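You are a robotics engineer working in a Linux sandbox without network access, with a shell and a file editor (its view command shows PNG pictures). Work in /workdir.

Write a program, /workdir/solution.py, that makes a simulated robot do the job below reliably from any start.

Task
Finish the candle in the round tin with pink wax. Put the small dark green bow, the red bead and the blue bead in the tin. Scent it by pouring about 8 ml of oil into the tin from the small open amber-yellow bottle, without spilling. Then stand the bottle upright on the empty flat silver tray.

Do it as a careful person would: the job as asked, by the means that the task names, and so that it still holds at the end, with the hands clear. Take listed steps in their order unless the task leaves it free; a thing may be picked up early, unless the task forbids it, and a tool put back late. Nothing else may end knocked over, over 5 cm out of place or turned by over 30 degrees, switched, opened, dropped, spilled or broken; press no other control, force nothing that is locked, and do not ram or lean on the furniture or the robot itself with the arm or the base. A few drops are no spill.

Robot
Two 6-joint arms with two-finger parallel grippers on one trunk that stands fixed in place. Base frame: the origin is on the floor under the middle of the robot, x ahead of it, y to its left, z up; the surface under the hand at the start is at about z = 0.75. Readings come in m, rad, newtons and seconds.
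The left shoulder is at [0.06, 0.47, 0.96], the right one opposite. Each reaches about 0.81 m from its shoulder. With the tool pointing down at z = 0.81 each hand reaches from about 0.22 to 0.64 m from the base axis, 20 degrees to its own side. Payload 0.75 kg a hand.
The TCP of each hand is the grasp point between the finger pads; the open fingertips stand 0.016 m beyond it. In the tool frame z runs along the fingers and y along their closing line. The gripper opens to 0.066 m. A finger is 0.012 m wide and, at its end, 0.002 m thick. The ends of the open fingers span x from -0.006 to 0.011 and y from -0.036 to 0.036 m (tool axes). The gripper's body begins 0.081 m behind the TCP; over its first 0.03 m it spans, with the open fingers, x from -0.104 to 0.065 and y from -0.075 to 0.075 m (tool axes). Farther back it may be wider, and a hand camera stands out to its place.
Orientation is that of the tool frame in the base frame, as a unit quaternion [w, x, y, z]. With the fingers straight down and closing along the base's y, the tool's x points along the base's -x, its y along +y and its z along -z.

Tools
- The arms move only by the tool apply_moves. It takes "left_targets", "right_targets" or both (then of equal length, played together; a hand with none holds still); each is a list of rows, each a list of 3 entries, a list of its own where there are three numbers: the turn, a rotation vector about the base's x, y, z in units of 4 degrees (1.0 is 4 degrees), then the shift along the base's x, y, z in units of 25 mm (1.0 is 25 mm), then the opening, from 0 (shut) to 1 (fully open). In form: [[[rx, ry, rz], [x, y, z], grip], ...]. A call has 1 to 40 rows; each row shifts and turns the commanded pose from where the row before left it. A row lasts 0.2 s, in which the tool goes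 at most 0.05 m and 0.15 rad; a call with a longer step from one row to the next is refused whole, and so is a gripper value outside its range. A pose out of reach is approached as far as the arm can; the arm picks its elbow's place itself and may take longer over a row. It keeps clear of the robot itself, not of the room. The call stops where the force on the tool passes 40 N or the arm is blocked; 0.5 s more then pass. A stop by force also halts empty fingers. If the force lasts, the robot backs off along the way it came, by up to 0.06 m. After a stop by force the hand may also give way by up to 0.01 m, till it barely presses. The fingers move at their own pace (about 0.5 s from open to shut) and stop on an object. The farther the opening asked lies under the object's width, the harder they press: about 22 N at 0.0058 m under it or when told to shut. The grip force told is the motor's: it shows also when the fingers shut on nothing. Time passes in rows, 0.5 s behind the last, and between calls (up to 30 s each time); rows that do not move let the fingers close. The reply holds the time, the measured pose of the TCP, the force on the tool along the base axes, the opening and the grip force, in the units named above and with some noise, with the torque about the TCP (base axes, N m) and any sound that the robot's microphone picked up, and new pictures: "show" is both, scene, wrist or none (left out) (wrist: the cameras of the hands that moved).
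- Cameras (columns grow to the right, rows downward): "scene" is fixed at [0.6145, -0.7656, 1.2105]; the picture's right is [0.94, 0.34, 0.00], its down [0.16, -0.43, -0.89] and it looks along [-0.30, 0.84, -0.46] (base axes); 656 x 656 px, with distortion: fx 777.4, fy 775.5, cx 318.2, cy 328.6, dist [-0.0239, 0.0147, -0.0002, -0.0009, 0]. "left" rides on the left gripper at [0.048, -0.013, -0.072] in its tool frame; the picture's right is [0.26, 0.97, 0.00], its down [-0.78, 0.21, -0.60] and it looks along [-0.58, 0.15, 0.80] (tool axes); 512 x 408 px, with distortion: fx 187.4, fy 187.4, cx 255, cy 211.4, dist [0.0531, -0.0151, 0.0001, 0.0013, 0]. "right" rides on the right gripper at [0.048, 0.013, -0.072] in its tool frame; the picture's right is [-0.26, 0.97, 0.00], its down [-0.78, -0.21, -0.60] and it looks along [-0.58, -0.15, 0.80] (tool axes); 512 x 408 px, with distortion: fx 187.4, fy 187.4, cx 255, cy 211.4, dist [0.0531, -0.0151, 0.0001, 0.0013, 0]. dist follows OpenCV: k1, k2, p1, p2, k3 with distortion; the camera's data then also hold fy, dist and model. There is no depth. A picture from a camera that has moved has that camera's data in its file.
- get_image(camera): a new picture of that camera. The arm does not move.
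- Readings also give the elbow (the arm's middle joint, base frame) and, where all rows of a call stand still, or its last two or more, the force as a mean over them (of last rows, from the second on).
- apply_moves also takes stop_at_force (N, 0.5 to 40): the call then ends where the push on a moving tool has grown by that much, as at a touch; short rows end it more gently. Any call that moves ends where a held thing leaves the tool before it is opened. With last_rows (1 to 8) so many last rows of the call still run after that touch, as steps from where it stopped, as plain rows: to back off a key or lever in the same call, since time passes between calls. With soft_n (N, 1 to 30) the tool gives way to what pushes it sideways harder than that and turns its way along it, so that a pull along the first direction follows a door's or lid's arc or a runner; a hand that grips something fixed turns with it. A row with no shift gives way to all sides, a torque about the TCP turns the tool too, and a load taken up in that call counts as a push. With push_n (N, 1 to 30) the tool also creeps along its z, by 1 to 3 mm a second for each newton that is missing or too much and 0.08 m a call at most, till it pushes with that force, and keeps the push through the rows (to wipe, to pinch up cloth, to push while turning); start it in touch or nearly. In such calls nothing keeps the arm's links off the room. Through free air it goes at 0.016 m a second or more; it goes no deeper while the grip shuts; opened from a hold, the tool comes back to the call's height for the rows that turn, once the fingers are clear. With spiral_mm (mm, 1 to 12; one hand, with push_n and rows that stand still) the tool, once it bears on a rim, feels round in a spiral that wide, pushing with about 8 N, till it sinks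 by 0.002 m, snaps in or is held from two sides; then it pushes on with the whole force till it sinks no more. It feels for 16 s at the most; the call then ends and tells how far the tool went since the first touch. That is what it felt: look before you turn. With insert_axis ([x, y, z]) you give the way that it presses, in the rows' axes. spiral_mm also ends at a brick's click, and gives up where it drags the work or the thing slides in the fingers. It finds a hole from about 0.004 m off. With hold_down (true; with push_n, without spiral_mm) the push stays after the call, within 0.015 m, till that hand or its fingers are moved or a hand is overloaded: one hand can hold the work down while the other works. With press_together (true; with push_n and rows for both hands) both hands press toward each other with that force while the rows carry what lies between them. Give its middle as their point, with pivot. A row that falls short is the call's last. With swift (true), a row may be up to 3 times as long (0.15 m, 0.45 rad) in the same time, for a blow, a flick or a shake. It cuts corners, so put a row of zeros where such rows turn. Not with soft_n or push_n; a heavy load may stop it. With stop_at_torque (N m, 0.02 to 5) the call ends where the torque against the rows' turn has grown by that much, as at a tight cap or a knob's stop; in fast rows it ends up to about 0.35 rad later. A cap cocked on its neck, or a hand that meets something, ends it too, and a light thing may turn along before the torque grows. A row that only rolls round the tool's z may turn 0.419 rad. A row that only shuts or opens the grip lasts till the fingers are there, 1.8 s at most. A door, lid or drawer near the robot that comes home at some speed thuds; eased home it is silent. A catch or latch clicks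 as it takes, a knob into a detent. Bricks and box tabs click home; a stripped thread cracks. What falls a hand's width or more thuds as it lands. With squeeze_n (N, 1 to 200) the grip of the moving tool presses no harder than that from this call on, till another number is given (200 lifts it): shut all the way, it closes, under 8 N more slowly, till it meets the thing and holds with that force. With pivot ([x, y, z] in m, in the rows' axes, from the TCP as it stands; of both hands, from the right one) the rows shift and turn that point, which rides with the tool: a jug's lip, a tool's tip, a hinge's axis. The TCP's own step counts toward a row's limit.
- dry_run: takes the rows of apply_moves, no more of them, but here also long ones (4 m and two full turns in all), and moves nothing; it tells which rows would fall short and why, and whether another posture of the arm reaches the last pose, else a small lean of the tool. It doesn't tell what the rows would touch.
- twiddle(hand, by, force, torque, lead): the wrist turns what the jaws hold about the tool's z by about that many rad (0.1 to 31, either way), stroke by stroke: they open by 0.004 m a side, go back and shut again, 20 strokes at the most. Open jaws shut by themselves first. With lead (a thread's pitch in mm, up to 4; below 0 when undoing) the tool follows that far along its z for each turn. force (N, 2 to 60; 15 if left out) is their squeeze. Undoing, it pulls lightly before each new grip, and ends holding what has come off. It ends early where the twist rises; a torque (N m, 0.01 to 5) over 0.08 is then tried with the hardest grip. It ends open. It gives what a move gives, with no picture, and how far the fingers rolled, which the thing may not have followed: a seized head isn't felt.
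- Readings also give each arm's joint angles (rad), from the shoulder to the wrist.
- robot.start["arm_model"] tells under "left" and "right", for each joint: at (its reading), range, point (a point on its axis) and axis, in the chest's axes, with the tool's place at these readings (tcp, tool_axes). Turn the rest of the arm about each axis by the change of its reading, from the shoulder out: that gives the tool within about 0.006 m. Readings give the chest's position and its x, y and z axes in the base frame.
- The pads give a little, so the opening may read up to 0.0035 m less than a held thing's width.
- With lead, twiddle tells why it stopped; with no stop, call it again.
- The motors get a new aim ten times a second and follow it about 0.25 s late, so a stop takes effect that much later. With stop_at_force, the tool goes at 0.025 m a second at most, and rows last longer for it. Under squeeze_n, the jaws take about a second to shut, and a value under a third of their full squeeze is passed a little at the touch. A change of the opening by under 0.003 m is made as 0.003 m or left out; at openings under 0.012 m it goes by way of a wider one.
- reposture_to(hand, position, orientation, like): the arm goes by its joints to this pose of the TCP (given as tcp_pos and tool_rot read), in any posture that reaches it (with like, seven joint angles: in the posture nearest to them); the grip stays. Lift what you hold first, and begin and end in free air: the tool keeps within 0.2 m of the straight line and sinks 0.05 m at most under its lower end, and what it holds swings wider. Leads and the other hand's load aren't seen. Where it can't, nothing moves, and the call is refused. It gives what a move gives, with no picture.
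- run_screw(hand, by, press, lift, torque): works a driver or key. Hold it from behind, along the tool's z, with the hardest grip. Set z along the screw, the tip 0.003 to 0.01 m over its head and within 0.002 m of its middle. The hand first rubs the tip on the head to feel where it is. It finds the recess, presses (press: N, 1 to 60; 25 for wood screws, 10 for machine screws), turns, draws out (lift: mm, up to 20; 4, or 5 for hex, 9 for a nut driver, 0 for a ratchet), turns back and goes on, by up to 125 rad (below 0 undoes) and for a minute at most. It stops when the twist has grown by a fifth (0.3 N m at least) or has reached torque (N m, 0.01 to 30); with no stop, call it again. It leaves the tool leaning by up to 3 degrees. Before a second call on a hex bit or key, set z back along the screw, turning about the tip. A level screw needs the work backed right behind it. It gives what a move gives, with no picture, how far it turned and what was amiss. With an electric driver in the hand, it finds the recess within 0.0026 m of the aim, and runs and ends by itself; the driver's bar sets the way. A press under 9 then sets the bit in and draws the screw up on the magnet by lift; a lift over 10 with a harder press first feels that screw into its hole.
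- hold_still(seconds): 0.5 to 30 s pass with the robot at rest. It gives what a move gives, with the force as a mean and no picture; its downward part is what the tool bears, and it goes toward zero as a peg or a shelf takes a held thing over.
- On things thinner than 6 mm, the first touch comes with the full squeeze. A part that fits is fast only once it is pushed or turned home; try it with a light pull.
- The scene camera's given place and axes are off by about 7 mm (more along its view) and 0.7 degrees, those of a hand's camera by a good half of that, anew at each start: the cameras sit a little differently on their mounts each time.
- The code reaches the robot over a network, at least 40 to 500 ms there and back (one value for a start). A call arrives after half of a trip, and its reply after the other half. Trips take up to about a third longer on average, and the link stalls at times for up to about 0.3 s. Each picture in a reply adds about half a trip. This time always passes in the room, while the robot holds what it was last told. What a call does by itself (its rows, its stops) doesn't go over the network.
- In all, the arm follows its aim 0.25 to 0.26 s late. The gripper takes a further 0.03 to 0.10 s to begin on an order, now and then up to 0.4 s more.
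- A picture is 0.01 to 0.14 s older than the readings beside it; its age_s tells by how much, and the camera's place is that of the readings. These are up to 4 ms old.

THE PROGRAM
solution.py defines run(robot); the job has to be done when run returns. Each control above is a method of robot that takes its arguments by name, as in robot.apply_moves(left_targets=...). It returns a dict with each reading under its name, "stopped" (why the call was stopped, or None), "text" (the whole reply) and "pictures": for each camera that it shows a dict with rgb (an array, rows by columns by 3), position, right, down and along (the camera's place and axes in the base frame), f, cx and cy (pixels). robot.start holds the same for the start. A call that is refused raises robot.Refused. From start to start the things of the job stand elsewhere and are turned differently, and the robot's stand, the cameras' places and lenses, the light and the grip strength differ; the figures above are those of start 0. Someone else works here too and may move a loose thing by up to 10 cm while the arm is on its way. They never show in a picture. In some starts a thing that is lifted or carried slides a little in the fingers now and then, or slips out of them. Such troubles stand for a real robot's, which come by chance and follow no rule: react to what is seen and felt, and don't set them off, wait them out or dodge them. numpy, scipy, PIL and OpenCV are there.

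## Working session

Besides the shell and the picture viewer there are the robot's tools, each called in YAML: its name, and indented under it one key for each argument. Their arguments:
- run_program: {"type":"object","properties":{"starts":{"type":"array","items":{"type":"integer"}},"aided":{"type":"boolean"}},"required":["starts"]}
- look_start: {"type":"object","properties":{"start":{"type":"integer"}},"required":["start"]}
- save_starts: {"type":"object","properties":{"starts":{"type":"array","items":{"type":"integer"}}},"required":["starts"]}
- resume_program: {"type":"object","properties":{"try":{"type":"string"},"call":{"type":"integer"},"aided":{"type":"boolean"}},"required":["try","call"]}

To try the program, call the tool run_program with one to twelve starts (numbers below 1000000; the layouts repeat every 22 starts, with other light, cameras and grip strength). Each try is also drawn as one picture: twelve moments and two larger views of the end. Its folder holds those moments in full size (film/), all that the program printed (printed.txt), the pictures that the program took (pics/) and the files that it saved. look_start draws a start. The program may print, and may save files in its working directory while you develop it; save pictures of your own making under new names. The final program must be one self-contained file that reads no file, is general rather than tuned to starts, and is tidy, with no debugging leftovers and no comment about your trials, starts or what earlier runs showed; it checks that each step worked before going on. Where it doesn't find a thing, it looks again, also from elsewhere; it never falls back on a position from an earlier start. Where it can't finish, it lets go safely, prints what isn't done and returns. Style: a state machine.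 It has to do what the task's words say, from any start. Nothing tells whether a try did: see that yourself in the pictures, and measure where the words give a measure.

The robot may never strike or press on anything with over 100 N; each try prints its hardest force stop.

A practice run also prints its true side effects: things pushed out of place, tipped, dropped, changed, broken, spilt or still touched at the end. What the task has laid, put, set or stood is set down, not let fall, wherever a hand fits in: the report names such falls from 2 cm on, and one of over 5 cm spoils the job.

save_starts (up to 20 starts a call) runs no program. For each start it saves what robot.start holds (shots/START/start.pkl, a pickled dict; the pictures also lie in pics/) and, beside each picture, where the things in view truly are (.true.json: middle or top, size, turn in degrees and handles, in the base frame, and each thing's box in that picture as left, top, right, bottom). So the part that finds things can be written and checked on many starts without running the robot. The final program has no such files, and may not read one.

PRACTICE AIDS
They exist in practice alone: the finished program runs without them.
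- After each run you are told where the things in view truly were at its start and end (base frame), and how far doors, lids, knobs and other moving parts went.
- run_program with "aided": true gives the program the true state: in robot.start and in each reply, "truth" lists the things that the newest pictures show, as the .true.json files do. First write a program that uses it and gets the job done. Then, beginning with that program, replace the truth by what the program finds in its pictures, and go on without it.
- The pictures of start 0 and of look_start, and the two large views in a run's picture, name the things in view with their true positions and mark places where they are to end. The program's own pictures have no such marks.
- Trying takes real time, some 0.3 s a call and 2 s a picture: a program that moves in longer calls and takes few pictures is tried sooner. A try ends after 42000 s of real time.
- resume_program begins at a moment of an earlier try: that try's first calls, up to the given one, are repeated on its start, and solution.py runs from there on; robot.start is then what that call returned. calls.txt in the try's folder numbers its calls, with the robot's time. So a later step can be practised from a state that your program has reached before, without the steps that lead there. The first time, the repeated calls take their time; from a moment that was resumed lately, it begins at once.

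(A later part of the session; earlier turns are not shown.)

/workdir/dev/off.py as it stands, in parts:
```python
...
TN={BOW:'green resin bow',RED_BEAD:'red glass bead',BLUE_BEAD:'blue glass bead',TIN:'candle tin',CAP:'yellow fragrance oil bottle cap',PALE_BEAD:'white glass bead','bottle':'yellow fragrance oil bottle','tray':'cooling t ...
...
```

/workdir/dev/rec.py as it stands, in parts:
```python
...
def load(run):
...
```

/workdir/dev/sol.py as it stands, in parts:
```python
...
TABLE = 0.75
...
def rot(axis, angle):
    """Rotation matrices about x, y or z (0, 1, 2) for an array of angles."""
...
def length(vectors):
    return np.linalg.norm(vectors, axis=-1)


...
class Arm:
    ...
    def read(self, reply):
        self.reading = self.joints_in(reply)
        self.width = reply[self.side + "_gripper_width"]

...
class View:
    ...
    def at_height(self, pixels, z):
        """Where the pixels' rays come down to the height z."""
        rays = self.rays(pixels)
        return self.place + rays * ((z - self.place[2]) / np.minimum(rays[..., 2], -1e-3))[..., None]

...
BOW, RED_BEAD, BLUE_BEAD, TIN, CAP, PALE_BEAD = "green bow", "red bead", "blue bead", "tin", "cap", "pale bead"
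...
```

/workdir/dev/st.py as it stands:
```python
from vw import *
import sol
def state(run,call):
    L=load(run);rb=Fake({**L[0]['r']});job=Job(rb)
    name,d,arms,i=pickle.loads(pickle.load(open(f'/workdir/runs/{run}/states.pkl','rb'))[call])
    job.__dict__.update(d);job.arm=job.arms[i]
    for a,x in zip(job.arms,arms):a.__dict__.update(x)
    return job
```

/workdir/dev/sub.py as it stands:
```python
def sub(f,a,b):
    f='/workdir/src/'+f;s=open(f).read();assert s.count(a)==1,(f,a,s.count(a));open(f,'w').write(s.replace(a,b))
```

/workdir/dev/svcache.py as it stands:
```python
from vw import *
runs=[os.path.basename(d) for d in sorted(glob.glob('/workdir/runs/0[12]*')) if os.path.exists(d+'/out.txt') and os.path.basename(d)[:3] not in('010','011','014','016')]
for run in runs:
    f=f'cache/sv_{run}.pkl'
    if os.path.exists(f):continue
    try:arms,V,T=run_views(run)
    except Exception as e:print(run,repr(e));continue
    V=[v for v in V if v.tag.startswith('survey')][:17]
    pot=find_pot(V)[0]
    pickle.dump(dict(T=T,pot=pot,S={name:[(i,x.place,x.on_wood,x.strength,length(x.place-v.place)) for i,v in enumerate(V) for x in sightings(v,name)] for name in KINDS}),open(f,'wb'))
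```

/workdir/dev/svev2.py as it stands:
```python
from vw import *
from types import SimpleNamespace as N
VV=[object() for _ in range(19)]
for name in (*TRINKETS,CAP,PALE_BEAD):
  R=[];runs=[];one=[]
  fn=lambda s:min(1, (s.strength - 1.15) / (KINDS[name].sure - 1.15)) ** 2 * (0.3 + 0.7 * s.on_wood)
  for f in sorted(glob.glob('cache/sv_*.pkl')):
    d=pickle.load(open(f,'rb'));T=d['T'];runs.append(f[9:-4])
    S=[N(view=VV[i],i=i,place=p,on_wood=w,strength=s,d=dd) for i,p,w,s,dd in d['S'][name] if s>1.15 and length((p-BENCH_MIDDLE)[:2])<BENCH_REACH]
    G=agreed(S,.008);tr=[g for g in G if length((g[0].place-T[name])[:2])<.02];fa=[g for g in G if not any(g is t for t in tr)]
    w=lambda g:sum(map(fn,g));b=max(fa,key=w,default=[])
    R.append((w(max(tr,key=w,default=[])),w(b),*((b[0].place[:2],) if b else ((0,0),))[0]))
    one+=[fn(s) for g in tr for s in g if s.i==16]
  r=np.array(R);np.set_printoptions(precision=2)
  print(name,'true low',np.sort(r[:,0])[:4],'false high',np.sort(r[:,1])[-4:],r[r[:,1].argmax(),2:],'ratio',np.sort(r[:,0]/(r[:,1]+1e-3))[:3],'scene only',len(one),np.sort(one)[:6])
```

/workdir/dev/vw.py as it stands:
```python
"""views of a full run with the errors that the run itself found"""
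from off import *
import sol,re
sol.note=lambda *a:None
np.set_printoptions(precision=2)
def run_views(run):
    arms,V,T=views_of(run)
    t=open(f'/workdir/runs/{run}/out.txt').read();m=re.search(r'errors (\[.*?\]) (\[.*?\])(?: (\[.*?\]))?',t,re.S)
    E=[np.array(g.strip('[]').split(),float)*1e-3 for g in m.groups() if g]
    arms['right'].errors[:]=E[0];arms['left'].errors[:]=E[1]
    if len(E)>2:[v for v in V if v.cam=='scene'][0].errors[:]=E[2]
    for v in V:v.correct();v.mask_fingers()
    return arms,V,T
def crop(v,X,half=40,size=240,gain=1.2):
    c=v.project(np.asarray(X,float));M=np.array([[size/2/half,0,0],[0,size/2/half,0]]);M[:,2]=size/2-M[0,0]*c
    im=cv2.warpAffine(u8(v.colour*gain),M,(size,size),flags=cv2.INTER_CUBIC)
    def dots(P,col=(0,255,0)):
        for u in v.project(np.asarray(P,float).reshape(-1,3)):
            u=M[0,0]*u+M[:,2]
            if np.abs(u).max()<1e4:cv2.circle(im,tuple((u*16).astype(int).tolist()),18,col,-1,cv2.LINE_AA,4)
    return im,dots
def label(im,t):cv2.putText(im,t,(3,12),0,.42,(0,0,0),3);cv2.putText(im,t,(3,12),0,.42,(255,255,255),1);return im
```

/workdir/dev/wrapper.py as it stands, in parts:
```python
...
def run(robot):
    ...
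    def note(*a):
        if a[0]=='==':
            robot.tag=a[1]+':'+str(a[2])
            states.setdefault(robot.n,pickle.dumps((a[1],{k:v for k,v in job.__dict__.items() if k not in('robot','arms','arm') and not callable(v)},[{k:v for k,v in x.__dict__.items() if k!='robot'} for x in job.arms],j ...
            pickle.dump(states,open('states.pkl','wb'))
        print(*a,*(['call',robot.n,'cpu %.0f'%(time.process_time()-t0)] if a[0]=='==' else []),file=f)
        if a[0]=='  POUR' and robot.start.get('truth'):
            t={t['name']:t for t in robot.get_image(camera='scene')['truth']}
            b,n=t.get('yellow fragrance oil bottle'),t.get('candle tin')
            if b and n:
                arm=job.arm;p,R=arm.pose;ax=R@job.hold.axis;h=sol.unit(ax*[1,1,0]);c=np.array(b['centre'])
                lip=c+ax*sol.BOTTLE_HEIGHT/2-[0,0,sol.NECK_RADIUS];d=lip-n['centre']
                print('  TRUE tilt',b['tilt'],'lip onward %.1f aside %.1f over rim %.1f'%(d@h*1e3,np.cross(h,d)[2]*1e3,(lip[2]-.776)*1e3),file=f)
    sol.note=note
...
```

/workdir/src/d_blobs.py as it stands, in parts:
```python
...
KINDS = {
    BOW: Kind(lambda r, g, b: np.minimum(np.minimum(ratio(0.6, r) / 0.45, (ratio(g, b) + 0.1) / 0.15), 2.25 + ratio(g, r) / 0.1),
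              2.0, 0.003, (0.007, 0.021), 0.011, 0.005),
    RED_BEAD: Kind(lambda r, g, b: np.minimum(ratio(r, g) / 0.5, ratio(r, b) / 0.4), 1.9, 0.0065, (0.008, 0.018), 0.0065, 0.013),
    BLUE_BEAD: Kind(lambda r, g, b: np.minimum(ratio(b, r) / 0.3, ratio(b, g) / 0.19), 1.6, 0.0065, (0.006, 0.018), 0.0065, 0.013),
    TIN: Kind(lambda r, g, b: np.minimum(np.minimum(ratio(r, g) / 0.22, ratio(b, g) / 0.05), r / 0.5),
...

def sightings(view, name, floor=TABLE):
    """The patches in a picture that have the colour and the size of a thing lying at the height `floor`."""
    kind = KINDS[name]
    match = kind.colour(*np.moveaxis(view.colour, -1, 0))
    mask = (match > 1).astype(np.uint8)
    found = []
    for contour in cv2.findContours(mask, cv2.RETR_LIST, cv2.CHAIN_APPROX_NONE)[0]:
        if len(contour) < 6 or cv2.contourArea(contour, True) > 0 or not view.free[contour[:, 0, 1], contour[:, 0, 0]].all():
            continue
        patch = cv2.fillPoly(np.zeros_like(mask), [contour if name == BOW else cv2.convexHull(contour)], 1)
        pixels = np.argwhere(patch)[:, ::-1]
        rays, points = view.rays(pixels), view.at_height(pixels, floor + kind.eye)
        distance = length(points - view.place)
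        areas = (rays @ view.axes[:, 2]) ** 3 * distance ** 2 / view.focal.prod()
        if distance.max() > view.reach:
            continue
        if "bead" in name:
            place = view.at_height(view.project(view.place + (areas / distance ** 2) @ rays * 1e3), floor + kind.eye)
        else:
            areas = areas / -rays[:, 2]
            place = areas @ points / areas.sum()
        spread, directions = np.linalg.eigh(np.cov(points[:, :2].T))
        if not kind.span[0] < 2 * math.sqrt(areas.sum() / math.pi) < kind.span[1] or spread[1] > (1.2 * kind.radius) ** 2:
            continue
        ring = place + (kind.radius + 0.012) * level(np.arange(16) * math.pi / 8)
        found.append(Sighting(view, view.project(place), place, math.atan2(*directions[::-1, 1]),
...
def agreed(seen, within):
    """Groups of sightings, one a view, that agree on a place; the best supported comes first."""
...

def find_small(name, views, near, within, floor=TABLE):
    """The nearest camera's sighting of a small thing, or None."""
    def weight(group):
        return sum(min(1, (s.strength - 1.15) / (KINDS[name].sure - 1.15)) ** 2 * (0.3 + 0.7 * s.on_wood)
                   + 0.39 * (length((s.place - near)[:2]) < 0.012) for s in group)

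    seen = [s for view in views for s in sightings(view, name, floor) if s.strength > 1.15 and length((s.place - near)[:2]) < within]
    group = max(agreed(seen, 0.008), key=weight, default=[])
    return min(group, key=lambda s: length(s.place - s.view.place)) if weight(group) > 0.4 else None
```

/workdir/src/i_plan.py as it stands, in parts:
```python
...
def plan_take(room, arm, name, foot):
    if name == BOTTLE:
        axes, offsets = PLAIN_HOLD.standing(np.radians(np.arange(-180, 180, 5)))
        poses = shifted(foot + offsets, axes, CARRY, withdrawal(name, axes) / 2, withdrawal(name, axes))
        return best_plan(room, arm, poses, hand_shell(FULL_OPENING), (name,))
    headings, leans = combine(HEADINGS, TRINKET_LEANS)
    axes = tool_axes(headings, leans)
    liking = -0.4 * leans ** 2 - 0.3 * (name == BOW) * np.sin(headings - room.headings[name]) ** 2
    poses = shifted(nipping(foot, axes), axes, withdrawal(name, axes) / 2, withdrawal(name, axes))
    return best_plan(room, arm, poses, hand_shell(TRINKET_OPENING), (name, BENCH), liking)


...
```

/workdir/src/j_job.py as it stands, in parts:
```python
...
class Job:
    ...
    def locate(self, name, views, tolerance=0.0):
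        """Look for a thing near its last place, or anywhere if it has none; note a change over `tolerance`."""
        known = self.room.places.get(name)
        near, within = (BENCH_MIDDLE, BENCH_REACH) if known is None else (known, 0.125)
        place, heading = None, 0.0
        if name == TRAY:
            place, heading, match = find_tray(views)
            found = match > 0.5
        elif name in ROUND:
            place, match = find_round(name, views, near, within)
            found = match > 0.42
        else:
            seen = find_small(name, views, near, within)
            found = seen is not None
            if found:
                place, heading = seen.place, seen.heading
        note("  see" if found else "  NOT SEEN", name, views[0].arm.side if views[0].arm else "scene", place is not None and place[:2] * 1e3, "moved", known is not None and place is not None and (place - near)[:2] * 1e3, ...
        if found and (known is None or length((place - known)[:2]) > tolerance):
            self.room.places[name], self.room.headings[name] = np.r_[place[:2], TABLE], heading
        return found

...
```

```bash
cd /workdir/dev; cat > b3.py <<'E'
from vw import *
rows=[]
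for run,lo,hi,name in (('020_start76',43,56,BOW),('019_start54',38,54,BOW),('020_start74',138,147,TIN)):
    arms,V,T=run_views(run);L=load(run);ims=[]
    for v in V:
        if lo<=v.i<=hi:
            ims.append(label(crop(v,T[name],70 if v.cam!='scene' else 60,300,1.1)[0],run+' %d %s'%(v.i,v.cam)))
    rows.append(np.hstack((ims+[0*ims[0]]*4)[:4]))
    if name==BOW:
      a=arms['right']
      for i in range(lo,hi):
        r=L[i]['r']
        if 'left_joint angles' not in r or L[i]['name']!='apply_moves':continue
        a.read(r);p,R=a.pose;t={t['name']:t for t in r.get('truth') or []}.get(TN[BOW],{})
        print(i,L[i]['tag'][:4],len(L[i]['kw']['right_targets']),(p*1e3).round(1),np.degrees(a.posture).round(1),r['right_ft_force'],r['right_gripper_width'],t.get('centre'),t.get('yaw'),t.get('size'))
      print('heading',np.degrees(math.atan2(R[1,1],R[0,1]))-90,'lean',np.degrees(math.acos(-R[2,2])),a.errors*1e3)
cv2.imwrite('/workdir/viz/b.png',np.vstack(rows))
E
python3 b3.py
```

```text
44 nip: 2 [500.6 -54.6 790.5] [ 46.5  51.3  62.7 -13.6  49.6  38.8] [-13.7, -15.2, 3.9] 0.038 [0.502, -0.058, 0.752] -20.0 [0.02, 0.012, 0.005]
45 nip: 1 [496.2 -57.1 781.8] [ 46.6  51.4  64.2 -13.7  48.5  38.8] [15.9, 17.2, -6.2] 0.038 [0.502, -0.058, 0.752] -20.0 [0.02, 0.012, 0.005]
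46 nip: 1 [498.4 -55.2 790.4] [ 46.5  51.3  62.5 -13.   50.4  37.7] [0.2, 0.0, -7.4] 0.038 [0.502, -0.058, 0.752] -20.0 [0.02, 0.012, 0.005]
48 nip: 2 [501.4 -56.2 780. ] [ 46.4  51.9  63.9 -14.3  47.3  40.1] [1.6, 2.5, 4.8] 0.038 [0.502, -0.058, 0.752] -20.0 [0.02, 0.012, 0.005]
49 nip: 1 [499.  -54.5 776.5] [ 46.6  52.2  63.9 -14.1  47.1  40.4] [2.1, 2.1, 4.6] 0.038 [0.502, -0.058, 0.752] -20.0 [0.02, 0.012, 0.005]
51 nip: 1 [498.4 -54.2 774.7] [ 46.6  52.4  63.9 -13.9  47.   40.3] [-5.7, -5.5, 4.4] 0.038 [0.502, -0.058, 0.752] -20.0 [0.02, 0.012, 0.005]
52 nip: 1 [500.1 -55.1 775.7] [ 46.5  52.4  63.7 -14.1  47.1  40.6] [-5.3, -4.0, -4.4] 0.038 [0.502, -0.058, 0.752] -20.0 [0.02, 0.012, 0.005]
53 nip: 3 [503.8 -53.3 769.5] [ 46.3  53.6  62.7 -14.1  46.5  39.2] [-16.2, -14.9, 8.0] 0.038 [0.502, -0.058, 0.752] -20.0 [0.02, 0.012, 0.005]
54 nip: 1 [503.6 -52.8 769.7] [ 46.4  53.7  62.4 -14.1  46.8  39.6] [-5.2, -5.5, -2.7] 0.038 [0.502, -0.058, 0.752] -20.0 [0.02, 0.012, 0.005]
55 nip: 4 [504.2 -51.5 769.9] [ 46.3  53.7  62.4 -13.8  46.3  39.2] [9.7, 10.7, -1.9] 0.0 [0.486, -0.06, 0.752] 25.0 [0.02, 0.012, 0.005]
heading 15.258932930220809 lean 20.797938730324343 [-10.11  -3.72  -6.43  24.5   38.69 -18.26  -0.64   2.1   -0.84   4.12  -0.2   -1.35   0.62   2.35   2.81]
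38 appr 26 [493.7 -53.7 811.7] [ 47.2  49.1  62.9 -13.2  52.8  38.8] [-14.5, -17.0, 2.4] 0.0379 [0.502, -0.058, 0.752] -20.0 [0.02, 0.012, 0.005]
40 nip: 2 [501.3 -58.3 787.3] [ 46.3  51.4  63.6 -13.6  49.   38.9] [-2.6, -2.7, 4.5] 0.0379 [0.502, -0.058, 0.752] -20.0 [0.02, 0.012, 0.005]
41 nip: 1 [501.9 -56.5 788.6] [ 46.4  51.7  62.7 -13.6  49.7  38.9] [-13.5, -16.3, 3.2] 0.0379 [0.502, -0.058, 0.752] -20.0 [0.02, 0.012, 0.005]
43 nip: 2 [501.  -56.3 775.6] [ 46.4  52.5  64.  -13.9  47.   39.3] [2.1, 3.1, 4.8] 0.0379 [0.502, -0.058, 0.752] -20.0 [0.02, 0.012, 0.005]
45 nip: 3 [503.5 -55.2 770.6] [ 46.3  53.3  63.6 -14.   46.2  39.4] [-16.0, -14.8, 10.6] 0.0382 [0.502, -0.058, 0.752] -20.0 [0.02, 0.012, 0.005]
46 nip: 1 [504.1 -54.4 770.3] [ 46.3  53.4  63.4 -14.   46.   39.3] [7.3, 8.2, -1.5] 0.0379 [0.502, -0.058, 0.752] -20.0 [0.02, 0.012, 0.005]
47 nip: 4 [504.4 -55.  771.7] [ 46.2  53.1  63.6 -14.   46.   39. ] [1.7, -0.8, -2.2] 0.0 [0.491, -0.062, 0.752] 11.0 [0.02, 0.012, 0.005]
48 reco 3 [504.  -54.5 771.7] [ 46.3  53.1  63.6 -14.   46.   39. ] [1.3, 1.4, -2.2] 0.0 [0.491, -0.062, 0.752] 11.0 [0.02, 0.012, 0.005]
49 reco 4 [504.1 -54.6 771.7] [ 46.3  53.1  63.6 -14.1  46.   39.2] [0.9, 0.0, -1.8] 0.0379 [0.491, -0.062, 0.752] 11.0 [0.02, 0.012, 0.005]
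50 reco 6 [503.4 -52.7 826.1] [ 46.4  48.3  61.7 -12.5  52.8  36.8] [1.1, -0.7, -9.0] 0.0379 [0.491, -0.062, 0.752] 11.0 [0.02, 0.012, 0.005]
51 surv 25 [ 300.3 -447.8 1011.1] [  4.7 -22.7 122.3   0.2  78.9   4.3] [11.9, 1.3, 2.3] 0.0379 [0.491, -0.062, 0.752] 11.0 [0.02, 0.012, 0.005]Traceback (most recent call last):
  File "/workdir/dev/b3.py", line 15, in <module>
    print(i,L[i]['tag'][:4],len(L[i]['kw']['right_targets']),(p*1e3).round(1),np.degrees(a.posture).round(1),r['right_ft_force'],r['right_gripper_width'],t.get('centre'),t.get('yaw'),t.get('size'))
                                ~~~~~~~~~~^^^^^^^^^^^^^^^^^
KeyError: 'right_targets'
```

View /workdir/viz/b.png

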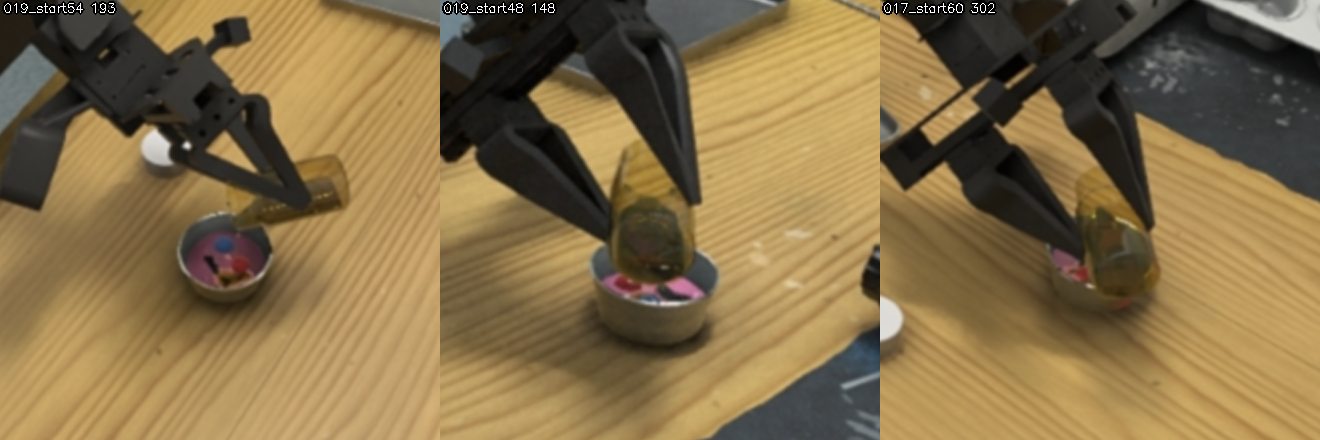

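```bash
cd /workdir/dev; cat > nips.py <<'E'
from vw import *
import re
for d in sorted(sum([glob.glob('/workdir/runs/%s_*'%p) for p in sys.argv[1:]],[])):
    run=os.path.basename(d);S=pickle.load(open(d+'/states.pkl','rb'));L=load(run);calls=sorted(S)
    downs=re.findall(r'== nip (.*?) (?:left|right) call (\d+).*?(?:  down \[(.*?)\]\n  closed (\S+)|TROUBLE)',open(d+'/out.txt').read(),re.S)
    for name,c,dn,w in downs:
        if name!=BOW or not dn:continue
        c=int(c);n,j,arms,i=pickle.loads(S[c]);R=j['axes'];h=math.atan2(R[1,1],R[0,1])-math.pi/2
        tr=[t for e in L[c:c+14] for t in e['r'].get('truth') or [] if t['name']==TN[BOW]]
        t0=[t for t in tr if t['centre'][2]<.76]
        wrap=lambda a:(a+90)%180-90
        dn=np.array(dn.split(),float)@rot(2,h)
        print(run,'L%d'%(int(run.split('start')[1])%22),'head %4.0f lean %2.0f yaw-head %4.0f seen-yaw %4.0f'%(np.degrees(h),np.degrees(math.acos(-R[2,2])),wrap(tr[0]['yaw']-np.degrees(h)),wrap(np.degrees(j['room'].headings[BOW])-tr[0]['yaw'])),'down',dn.round(1),w,'pushed',((np.array(t0[-1]['centre'])-tr[0]['centre'])@rot(2,h)*1e3).round(0)[:2],t0[-1]['yaw']-tr[0]['yaw'])
E
python3 nips.py 019 020; sed -i "s/print(i,L\[i\]\['tag'\]\[:4\].*/pass/" b3.py; python3 b3.py >/dev/null
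```

```text
019_start48 L4 head   15 lean 10 yaw-head    1 seen-yaw    0 down [2.2 0.7 2.9] 0.0117 pushed [0. 0.] 0.0
019_start49 L5 head   90 lean  0 yaw-head   -3 seen-yaw    0 down [ 0.9 -1.2  2.2] 0.0117 pushed [-1.  1.] 3.0
019_start52 L8 head  -30 lean  0 yaw-head   -7 seen-yaw   -1 down [-0.7  0.8  1.7] 0.0117 pushed [0. 1.] 8.0
019_start54 L10 head   15 lean 20 yaw-head  -35 seen-yaw    2 down [2.8 1.8 2.8] 0.0 pushed [-12.  -1.] 31.0
019_start54 L10 head   30 lean 20 yaw-head  -19 seen-yaw    2 down [ 1.  -1.2  3.8] 0.0118 pushed [-1. -4.] 21.0
019_start57 L13 head    0 lean  0 yaw-head    7 seen-yaw   -1 down [-0.9  0.5  4.4] 0.0118 pushed [-2.  1.] -6.0
019_start60 L16 head   15 lean  0 yaw-head   -1 seen-yaw    1 down [-2.3 -0.5  4. ] 0.0116 pushed [0. 0.] 1.0
019_start61 L17 head    0 lean  0 yaw-head   -4 seen-yaw   -0 down [ 0.2 -0.3  1.6] 0.0119 pushed [ 0. -2.] -355.0
019_start65 L21 head -255 lean  0 yaw-head   10 seen-yaw    1 down [-0.5  1.8  1. ] 0.0118 pushed [1. 4.] -11.0
020_start66 L0 head -255 lean  0 yaw-head   33 seen-yaw   -2 down [-0.7  1.   2.5] 0.0161 pushed [0. 1.] -1.0
020_start67 L1 head   90 lean  0 yaw-head   -8 seen-yaw   -0 down [0.5 0.6 0.4] 0.0118 pushed [-1. -1.] 6.0
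020_start68 L2 head   45 lean  0 yaw-head   -1 seen-yaw    0 down [ 0.4 -0.8  1.9] 0.0116 pushed [1. 1.] 1.0
020_start69 L3 head  -15 lean 20 yaw-head   -5 seen-yaw   -1 down [ 0.7 -0.5  1.9] 0.0119 pushed [ 1. -3.] 6.0
020_start70 L4 head   15 lean 10 yaw-head    1 seen-yaw    0 down [ 2.5 -0.4  2.4] 0.0118 pushed [0. 1.] -1.0
020_start71 L5 head   75 lean  0 yaw-head    5 seen-yaw   -1 down [ 1.4 -0.2  0.6] 0.0117 pushed [0. 2.] -6.0
020_start72 L6 head -180 lean  0 yaw-head   13 seen-yaw    2 down [-0.3  1.3  1. ] 0.0119 pushed [1. 1.] -11.0
020_start73 L7 head -255 lean  0 yaw-head   -3 seen-yaw    1 down [ 1.2 -0.   1.7] 0.0118 pushed [0. 0.] 4.0
020_start74 L8 head  -30 lean  0 yaw-head   -7 seen-yaw   -0 down [-1.1 -0.9  2.3] 0.0117 pushed [ 1. -1.] 7.0
020_start75 L9 head   60 lean  0 yaw-head  -13 seen-yaw   -2 down [ 1.1 -1.7  2.3] 0.0118 pushed [ 0. -4.] 13.0
020_start76 L10 head   15 lean 20 yaw-head  -35 seen-yaw    2 down [4.2 1.8 2.2] 0.0 pushed [-16.   2.] 45.0
020_start76 L10 head   45 lean 20 yaw-head  -20 seen-yaw    1 down [ 2.  -2.3  2.5] 0.0116 pushed [-3. -3.] 18.0
020_start77 L11 head    0 lean  0 yaw-head    1 seen-yaw   -1 down [-0.6 -0.7  1.4] 0.0116 pushed [ 0. -2.] 0.0
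```

View /workdir/viz/b.png

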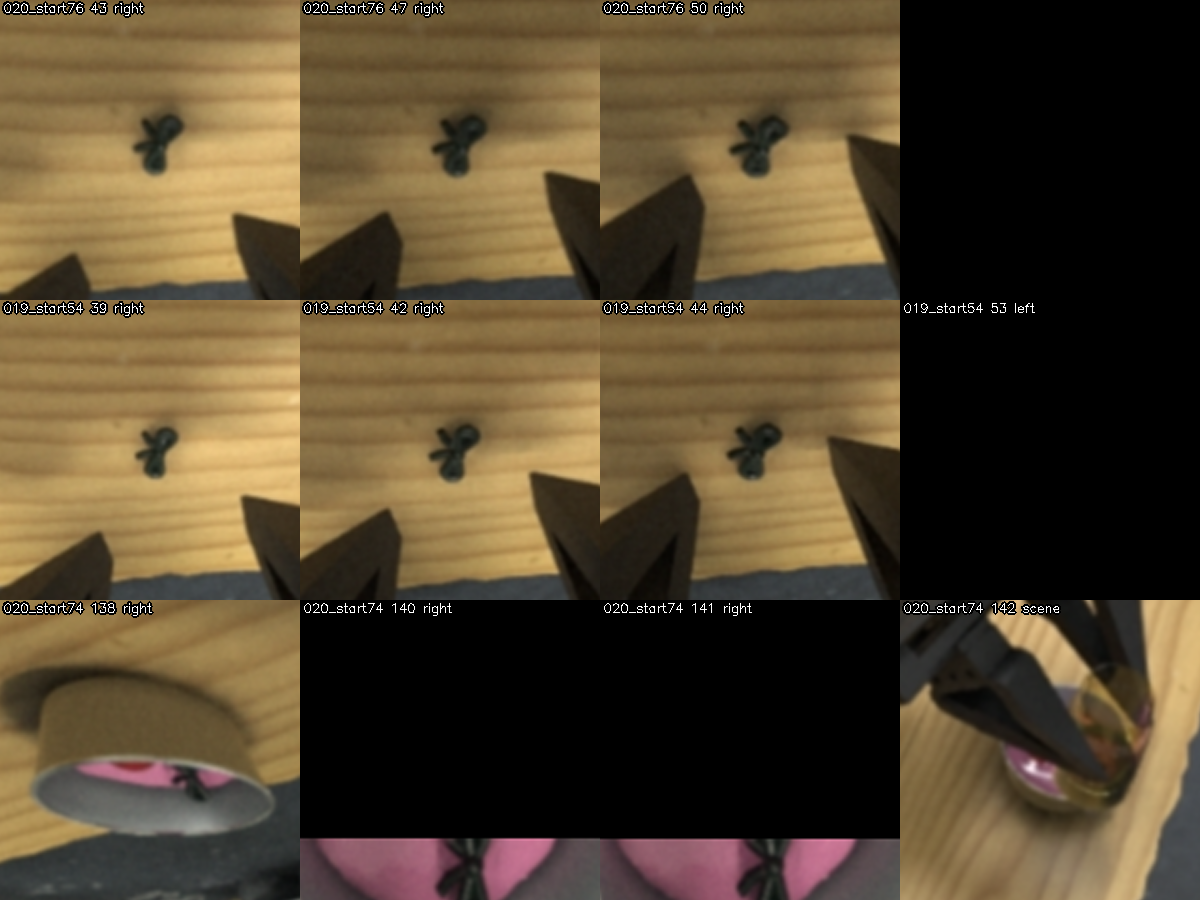

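```bash
cd /workdir/dev; cat > ed.py <<'E'
from sub import sub
sub('d_blobs.py','''def find_small(name, views, near, within, floor=TABLE):
    """The nearest camera's sighting of a small thing, or None."""
    def weight(group):
        return sum(min(1, (s.strength - 1.15) / (KINDS[name].sure - 1.15)) ** 2 * (0.3 + 0.7 * s.on_wood)
                   + 0.39 * (length((s.place - near)[:2]) < 0.012) for s in group)

    seen = [s for view in views for s in sightings(view, name, floor) if s.strength > 1.15 and length((s.place - near)[:2]) < within]
    group = max(agreed(seen, 0.008), key=weight, default=[])
    return min(group, key=lambda s: length(s.place - s.view.place)) if weight(group) > 0.4 else None
''','''def find_small(name, views, near, within):
    """The nearest camera's sighting of a small thing, or None. In a single view, `near` is where it is expected."""
    alone = len(views) == 1

    def weight(group):
        return sum(min(1, (s.strength - 1.15) / (KINDS[name].sure - 1.15)) ** 2 * (0.3 + 0.7 * s.on_wood)
                   + 0.35 * (alone and length((s.place - near)[:2]) < 0.012) for s in group)

    seen = [s for view in views for s in sightings(view, name) if s.strength > 1.15 and length((s.place - near)[:2]) < within]
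    group = max(agreed(seen, 0.008), key=weight, default=[])
    return min(group, key=lambda s: length(s.place - s.view.place)) if weight(group) > (0.4 if alone else 0.75) else None
''')
sub('d_blobs.py','''def sightings(view, name, floor=TABLE):
    """The patches in a picture that have the colour and the size of a thing lying at the height `floor`."""''','''def sightings(view, name):
    """The patches in a picture that have the colour and the size of a thing lying on the bench."""''')
sub('d_blobs.py','view.at_height(pixels, floor + kind.eye)','view.at_height(pixels, TABLE + kind.eye)')
sub('d_blobs.py','@ rays * 1e3), floor + kind.eye)','@ rays * 1e3), TABLE + kind.eye)')
sub('j_job.py','''            found = match > 0.42
''','''            found = match > (0.28 if known is not None and length(place - known) < 0.006 else 0.42)
''')
sub('i_plan.py','- 0.3 * (name == BOW) * np.sin','- (name == BOW) * np.sin')
E
python3 ed.py; sh mk.sh; sed -i 's/\[:17\]/[:17 if run<"020" else 19]/' svcache.py; python3 svcache.py; sed -i "s/glob.glob('cache\/sv_\*.pkl')/glob.glob('cache\/sv_02*.pkl')/; s/s.i==16/s.i==18/" svev2.py; python3 svev2.py; cat > b4.py <<'E'
from st import *
for run,c in (('020_start76',41),('020_start66',41)):
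    S=pickle.load(open(f'/workdir/runs/{run}/states.pkl','rb'));c=[k for k in sorted(S) if pickle.loads(S[k])[0]=='approach'][0]
    j=state(run,c);r=j.room
    for a in j.arms:
        p=plan_take(r,a,BOW,r.places[BOW]);R=p.axes
        print(run,a.side,p.score,np.degrees(math.atan2(R[1,1],R[0,1]))-90,np.degrees(math.acos(-R[2,2])),np.degrees(r.headings[BOW]))
E
python3 b4.py; python3 brief.py 020 | grep -E "^---|TRUE" | cut -c1-150 | sed -E 's/ +/ /g; s/POUR //; s/from.*keep/k/; s/TRUE tilt /T/; s/lip onward/on/; s/over rim/h/'
```

```text
green bow true low [4.44 4.53 4.77 5.47] false high [0.18 0.21 0.32 0.33] [ 0.62 -0.03] ratio [18.94 26.06 28.1 ] scene only 12 [0.71 0.77 0.9  0.95 0.96 0.99]
red bead true low [3.62 5.74 5.85 6.32] false high [0.03 0.19 0.26 0.27] [0.67 0.06] ratio [29.91 33.51 37.16] scene only 11 [0.95 0.98 1.   1.   1.   1.  ]
blue bead true low [1.05 3.95 4.92 5.76] false high [0.04 0.05 0.06 0.16] [0.69 0.32] ratio [ 18.26  50.97 175.66] scene only 12 [0.39 1.   1.   1.   1.   1.  ]
cap true low [5.88 6.32 6.92 6.96] false high [0.69 0.69 0.91 1.08] [0.7  0.19] ratio [5.44 7.81 9.96] scene only 11 [0.91 0.91 0.96 0.96 1.   1.  ]
pale bead true low [6.14 7.   7.3  7.54] false high [2.14 2.17 2.41 3.06] [0.54 0.08] ratio [2.48 3.03 3.68] scene only 11 [0.2  0.49 0.54 1.   1.   1.  ]
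020_start76 right 0.6500570169007626 0.0 20.00000000000001 157.4439990360703
020_start76 left 0.3060623099787749 -44.99999999999999 40.000000000000014 157.4439990360703
020_start66 right 0.7477169337499826 -240.0 0.0 139.9713375472953
020_start66 left -inf -180.0 0.0 139.9713375472953
--- 020_start66 layout 0
--- 020_start67 layout 1
 OIL 11.39 0.84 [88.03 88.04 0. ] k 7.39 T87 on -10.2 aside 4.4 h 38.6
 OIL 7.68 0.85 [92.43 92.09 0.15] k 3.39 T91 on -10.7 aside 4.3 h 45.3
 OIL 4.4 0.77 [93.47 92.73 1.19] k 3.39 T92 on -7.3 aside 1.3 h 31.9
 OIL 4.24 0.85 [93.52 93.24 1.25] k 3.39 T92 on -10.6 aside 4.3 h 47.6
--- 020_start68 layout 2
 OIL 11.5 0.91 [87.93 87.47 0. ] k 7.5 T86 on -2.8 aside -2.6 h 46.0
 OIL 8.7 0.91 [91.92 91.68 -0.22] k 3.5 T91 on -2.3 aside 1.0 h 33.5
 OIL 4.8 0.89 [93.07 92.75 0.93] k 3.5 T91 on -3.6 aside 4.7 h 41.9
 OIL 4.79 0.86 [93.01 93. 0.88] k 3.5 T92 on -3.3 aside 4.7 h 41.7
--- 020_start69 layout 3
 OIL 12.49 0.95 [87.01 86.5 0. ] k 8.49 T86 on -3.7 aside -1.8 h 44.5
 OIL 8.19 0.87 [90.36 90.49 -0.63] k 4.49 T89 on -13.4 aside 2.5 h 36.2
 OIL 6.96 0.86 [91.51 91.5 0.52] k 4.49 T92 on -9.1 aside -2.2 h 43.6
--- 020_start70 layout 4
 OIL 11.33 0.89 [88.09 88.22 0. ] k 7.33 T89 on -6.1 aside 0.8 h 49.5
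 OIL 6.62 0.96 [91.94 91.77 -0.42] k 3.33 T92 on -8.9 aside 2.1 h 35.5
--- 020_start71 layout 5
 OIL 11.27 0.82 [88.15 88.05 0. ] k 7.27 T87 on -6.3 aside 7.8 h 39.6
 OIL 8.15 0.82 [92.44 92.17 0.01] k 3.27 T92 on -5.3 aside 6.4 h 34.2
--- 020_start72 layout 6
 OIL 11.4 0.84 [88.02 88.25 0. ] k 7.4 T88 on -4.3 aside 4.4 h 48.5
 OIL 7.26 0.85 [91.94 91.68 -0.32] k 3.4 T91 on -8.7 aside 1.1 h 41.5
--- 020_start73 layout 7
 OIL 11.38 0.87 [88.04 88.42 0. ] k 7.38 T89 on -9.8 aside 0.8 h 43.4
 OIL 5.93 0.87 [91.12 91.12 -1.17] k 3.38 T91 on -5.2 aside 3.1 h 38.8
--- 020_start74 layout 8
 [88.08 88.24 0. ] k 7.34 T88 on -2.5 aside -1.4 h 39.5
 OIL 6.61 0.76 [90.93 90.72 -1.41] k 3.34 T89 on -1.6 aside -3.9 h 43.1
 OIL 5.24 0.64 OIL 5.28 0.71 [92.03 91.54 -0.32] k 3.34 T90 on -4.6 aside -0.8 h 46.6
 OIL 4.73 0.63 OIL 4.7 0.58 [92.03 91.54 -0.32] k 3.34 T90 on -12.0 aside 7.0 h 36.6
 OIL 4.61 0.6 OIL 4.61 0.49 [92.03 91.88 -0.32] k 3.34 T92 on -7.5 aside 2.2 h 38.4
--- 020_start75 layout 9
 OIL 11.63 0.86 [87.81 87.43 0. ] k 7.63 T87 on -8.9 aside 1.7 h 42.0
 OIL 8.09 0.94 [91.31 91.52 -0.67] k 3.63 T91 on -8.5 aside -1.6 h 41.6
--- 020_start76 layout 10
 OIL 11.57 0.87 [87.86 87.83 0. ] k 7.57 T88 on -6.9 aside 0.2 h 43.8
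 OIL 6.84 0.83 [91.94 91.82 -0.12] k 3.57 T91 on -8.3 aside -1.2 h 41.4
--- 020_start77 layout 11
 OIL 11.42 0.89 [88. 87.81 0. ] k 7.42 T87 on -7.0 aside -3.7 h 39.8
 OIL 7.28 0.93 [92.53 92.18 0.29] k 3.42 T91 on -7.9 aside -4.1 h 34.2
 OIL 4.36 0.89 [92.86 93.03 0.61] k 3.42 T92 on -7.0 aside -2.5 h 44.7
```

```bash
cd /workdir; ls; ls src dev; wc -l src/*.py; cat dev/final.py; cat dev/mk.sh dev/use.sh
```

```text
dev
pics
runs
shots
solution.py
src
start0
viz
dev:
__pycache__
an1.py
an2.py
an3.py
an4.py
an5.py
arm0.py
b1.py
b2.py
b3.py
b4.py
base.py
bowfalse.py
brief.py
cache
cal.pkl
cmd.py
cov.py
cover.py
cover2.py
cover3.py
crops.py
ed.py
final.py
final_solution.py
fing.py
fing2.py
fing3.pkl
fing3.py
g1.py
g2.py
g3.py
g4.py
g5.py
hist.py
holdcmp.py
kin.py
map.npz
mk.sh
mkmap.py
nips.py
off.py
oil.py
oilset.py
ov.py
ov2.py
ov3.py
ov4.py
ov5.py
ov6.py
ov7.py
ov8.py
ov9.py
plot.py
pnp0.py
pv.py
rec.py
reg.py
rel.py
rt.py
sol.py
st.py
sub.py
svcache.py
svev.py
svev2.py
svopt.py
t1.py
t10.py
t11.py
t12.py
t2.py
t3.py
t4.py
t5.py
t6.py
t7.py
t8.py
t9.py
tab.py
tinmove.py
touch.py
tr.py
use.sh
v1.py
vw.py
waxset.py
wrapper.py

src:
a_head.py
b_arm.py
c_view.py
d_blobs.py
e_calib.py
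f_large.py
g_room.py
h_oil.py
i_plan.py
j_job.py
   65 src/a_head.py
  160 src/b_arm.py
  128 src/c_view.py
  106 src/d_blobs.py
   46 src/e_calib.py
  159 src/f_large.py
  127 src/g_room.py
  113 src/h_oil.py
  104 src/i_plan.py
  480 src/j_job.py
 1488 total
"""src -> self-contained solution.py"""
import glob,re,ast
t=''.join(open(f).read() for f in sorted(glob.glob('/workdir/src/*.py')))
t=''.join(l for l in t.splitlines(True) if not re.match(r'\s*note\(',l))
assert 'note(' not in t
ast.parse(t)
open('/workdir/dev/final_solution.py','w').write(t)
print(len(t.splitlines()),'lines; longest',max(map(len,t.splitlines())))
cd /workdir; cat src/*.py > dev/sol.py
# usage: sh use.sh [config text]
cd /workdir; sh dev/mk.sh; python3 - "$1" <<'P'
import sys
open('/workdir/solution.py','w').write(open('/workdir/dev/wrapper.py').read().replace('#CONFIG',sys.argv[1]))
P
```

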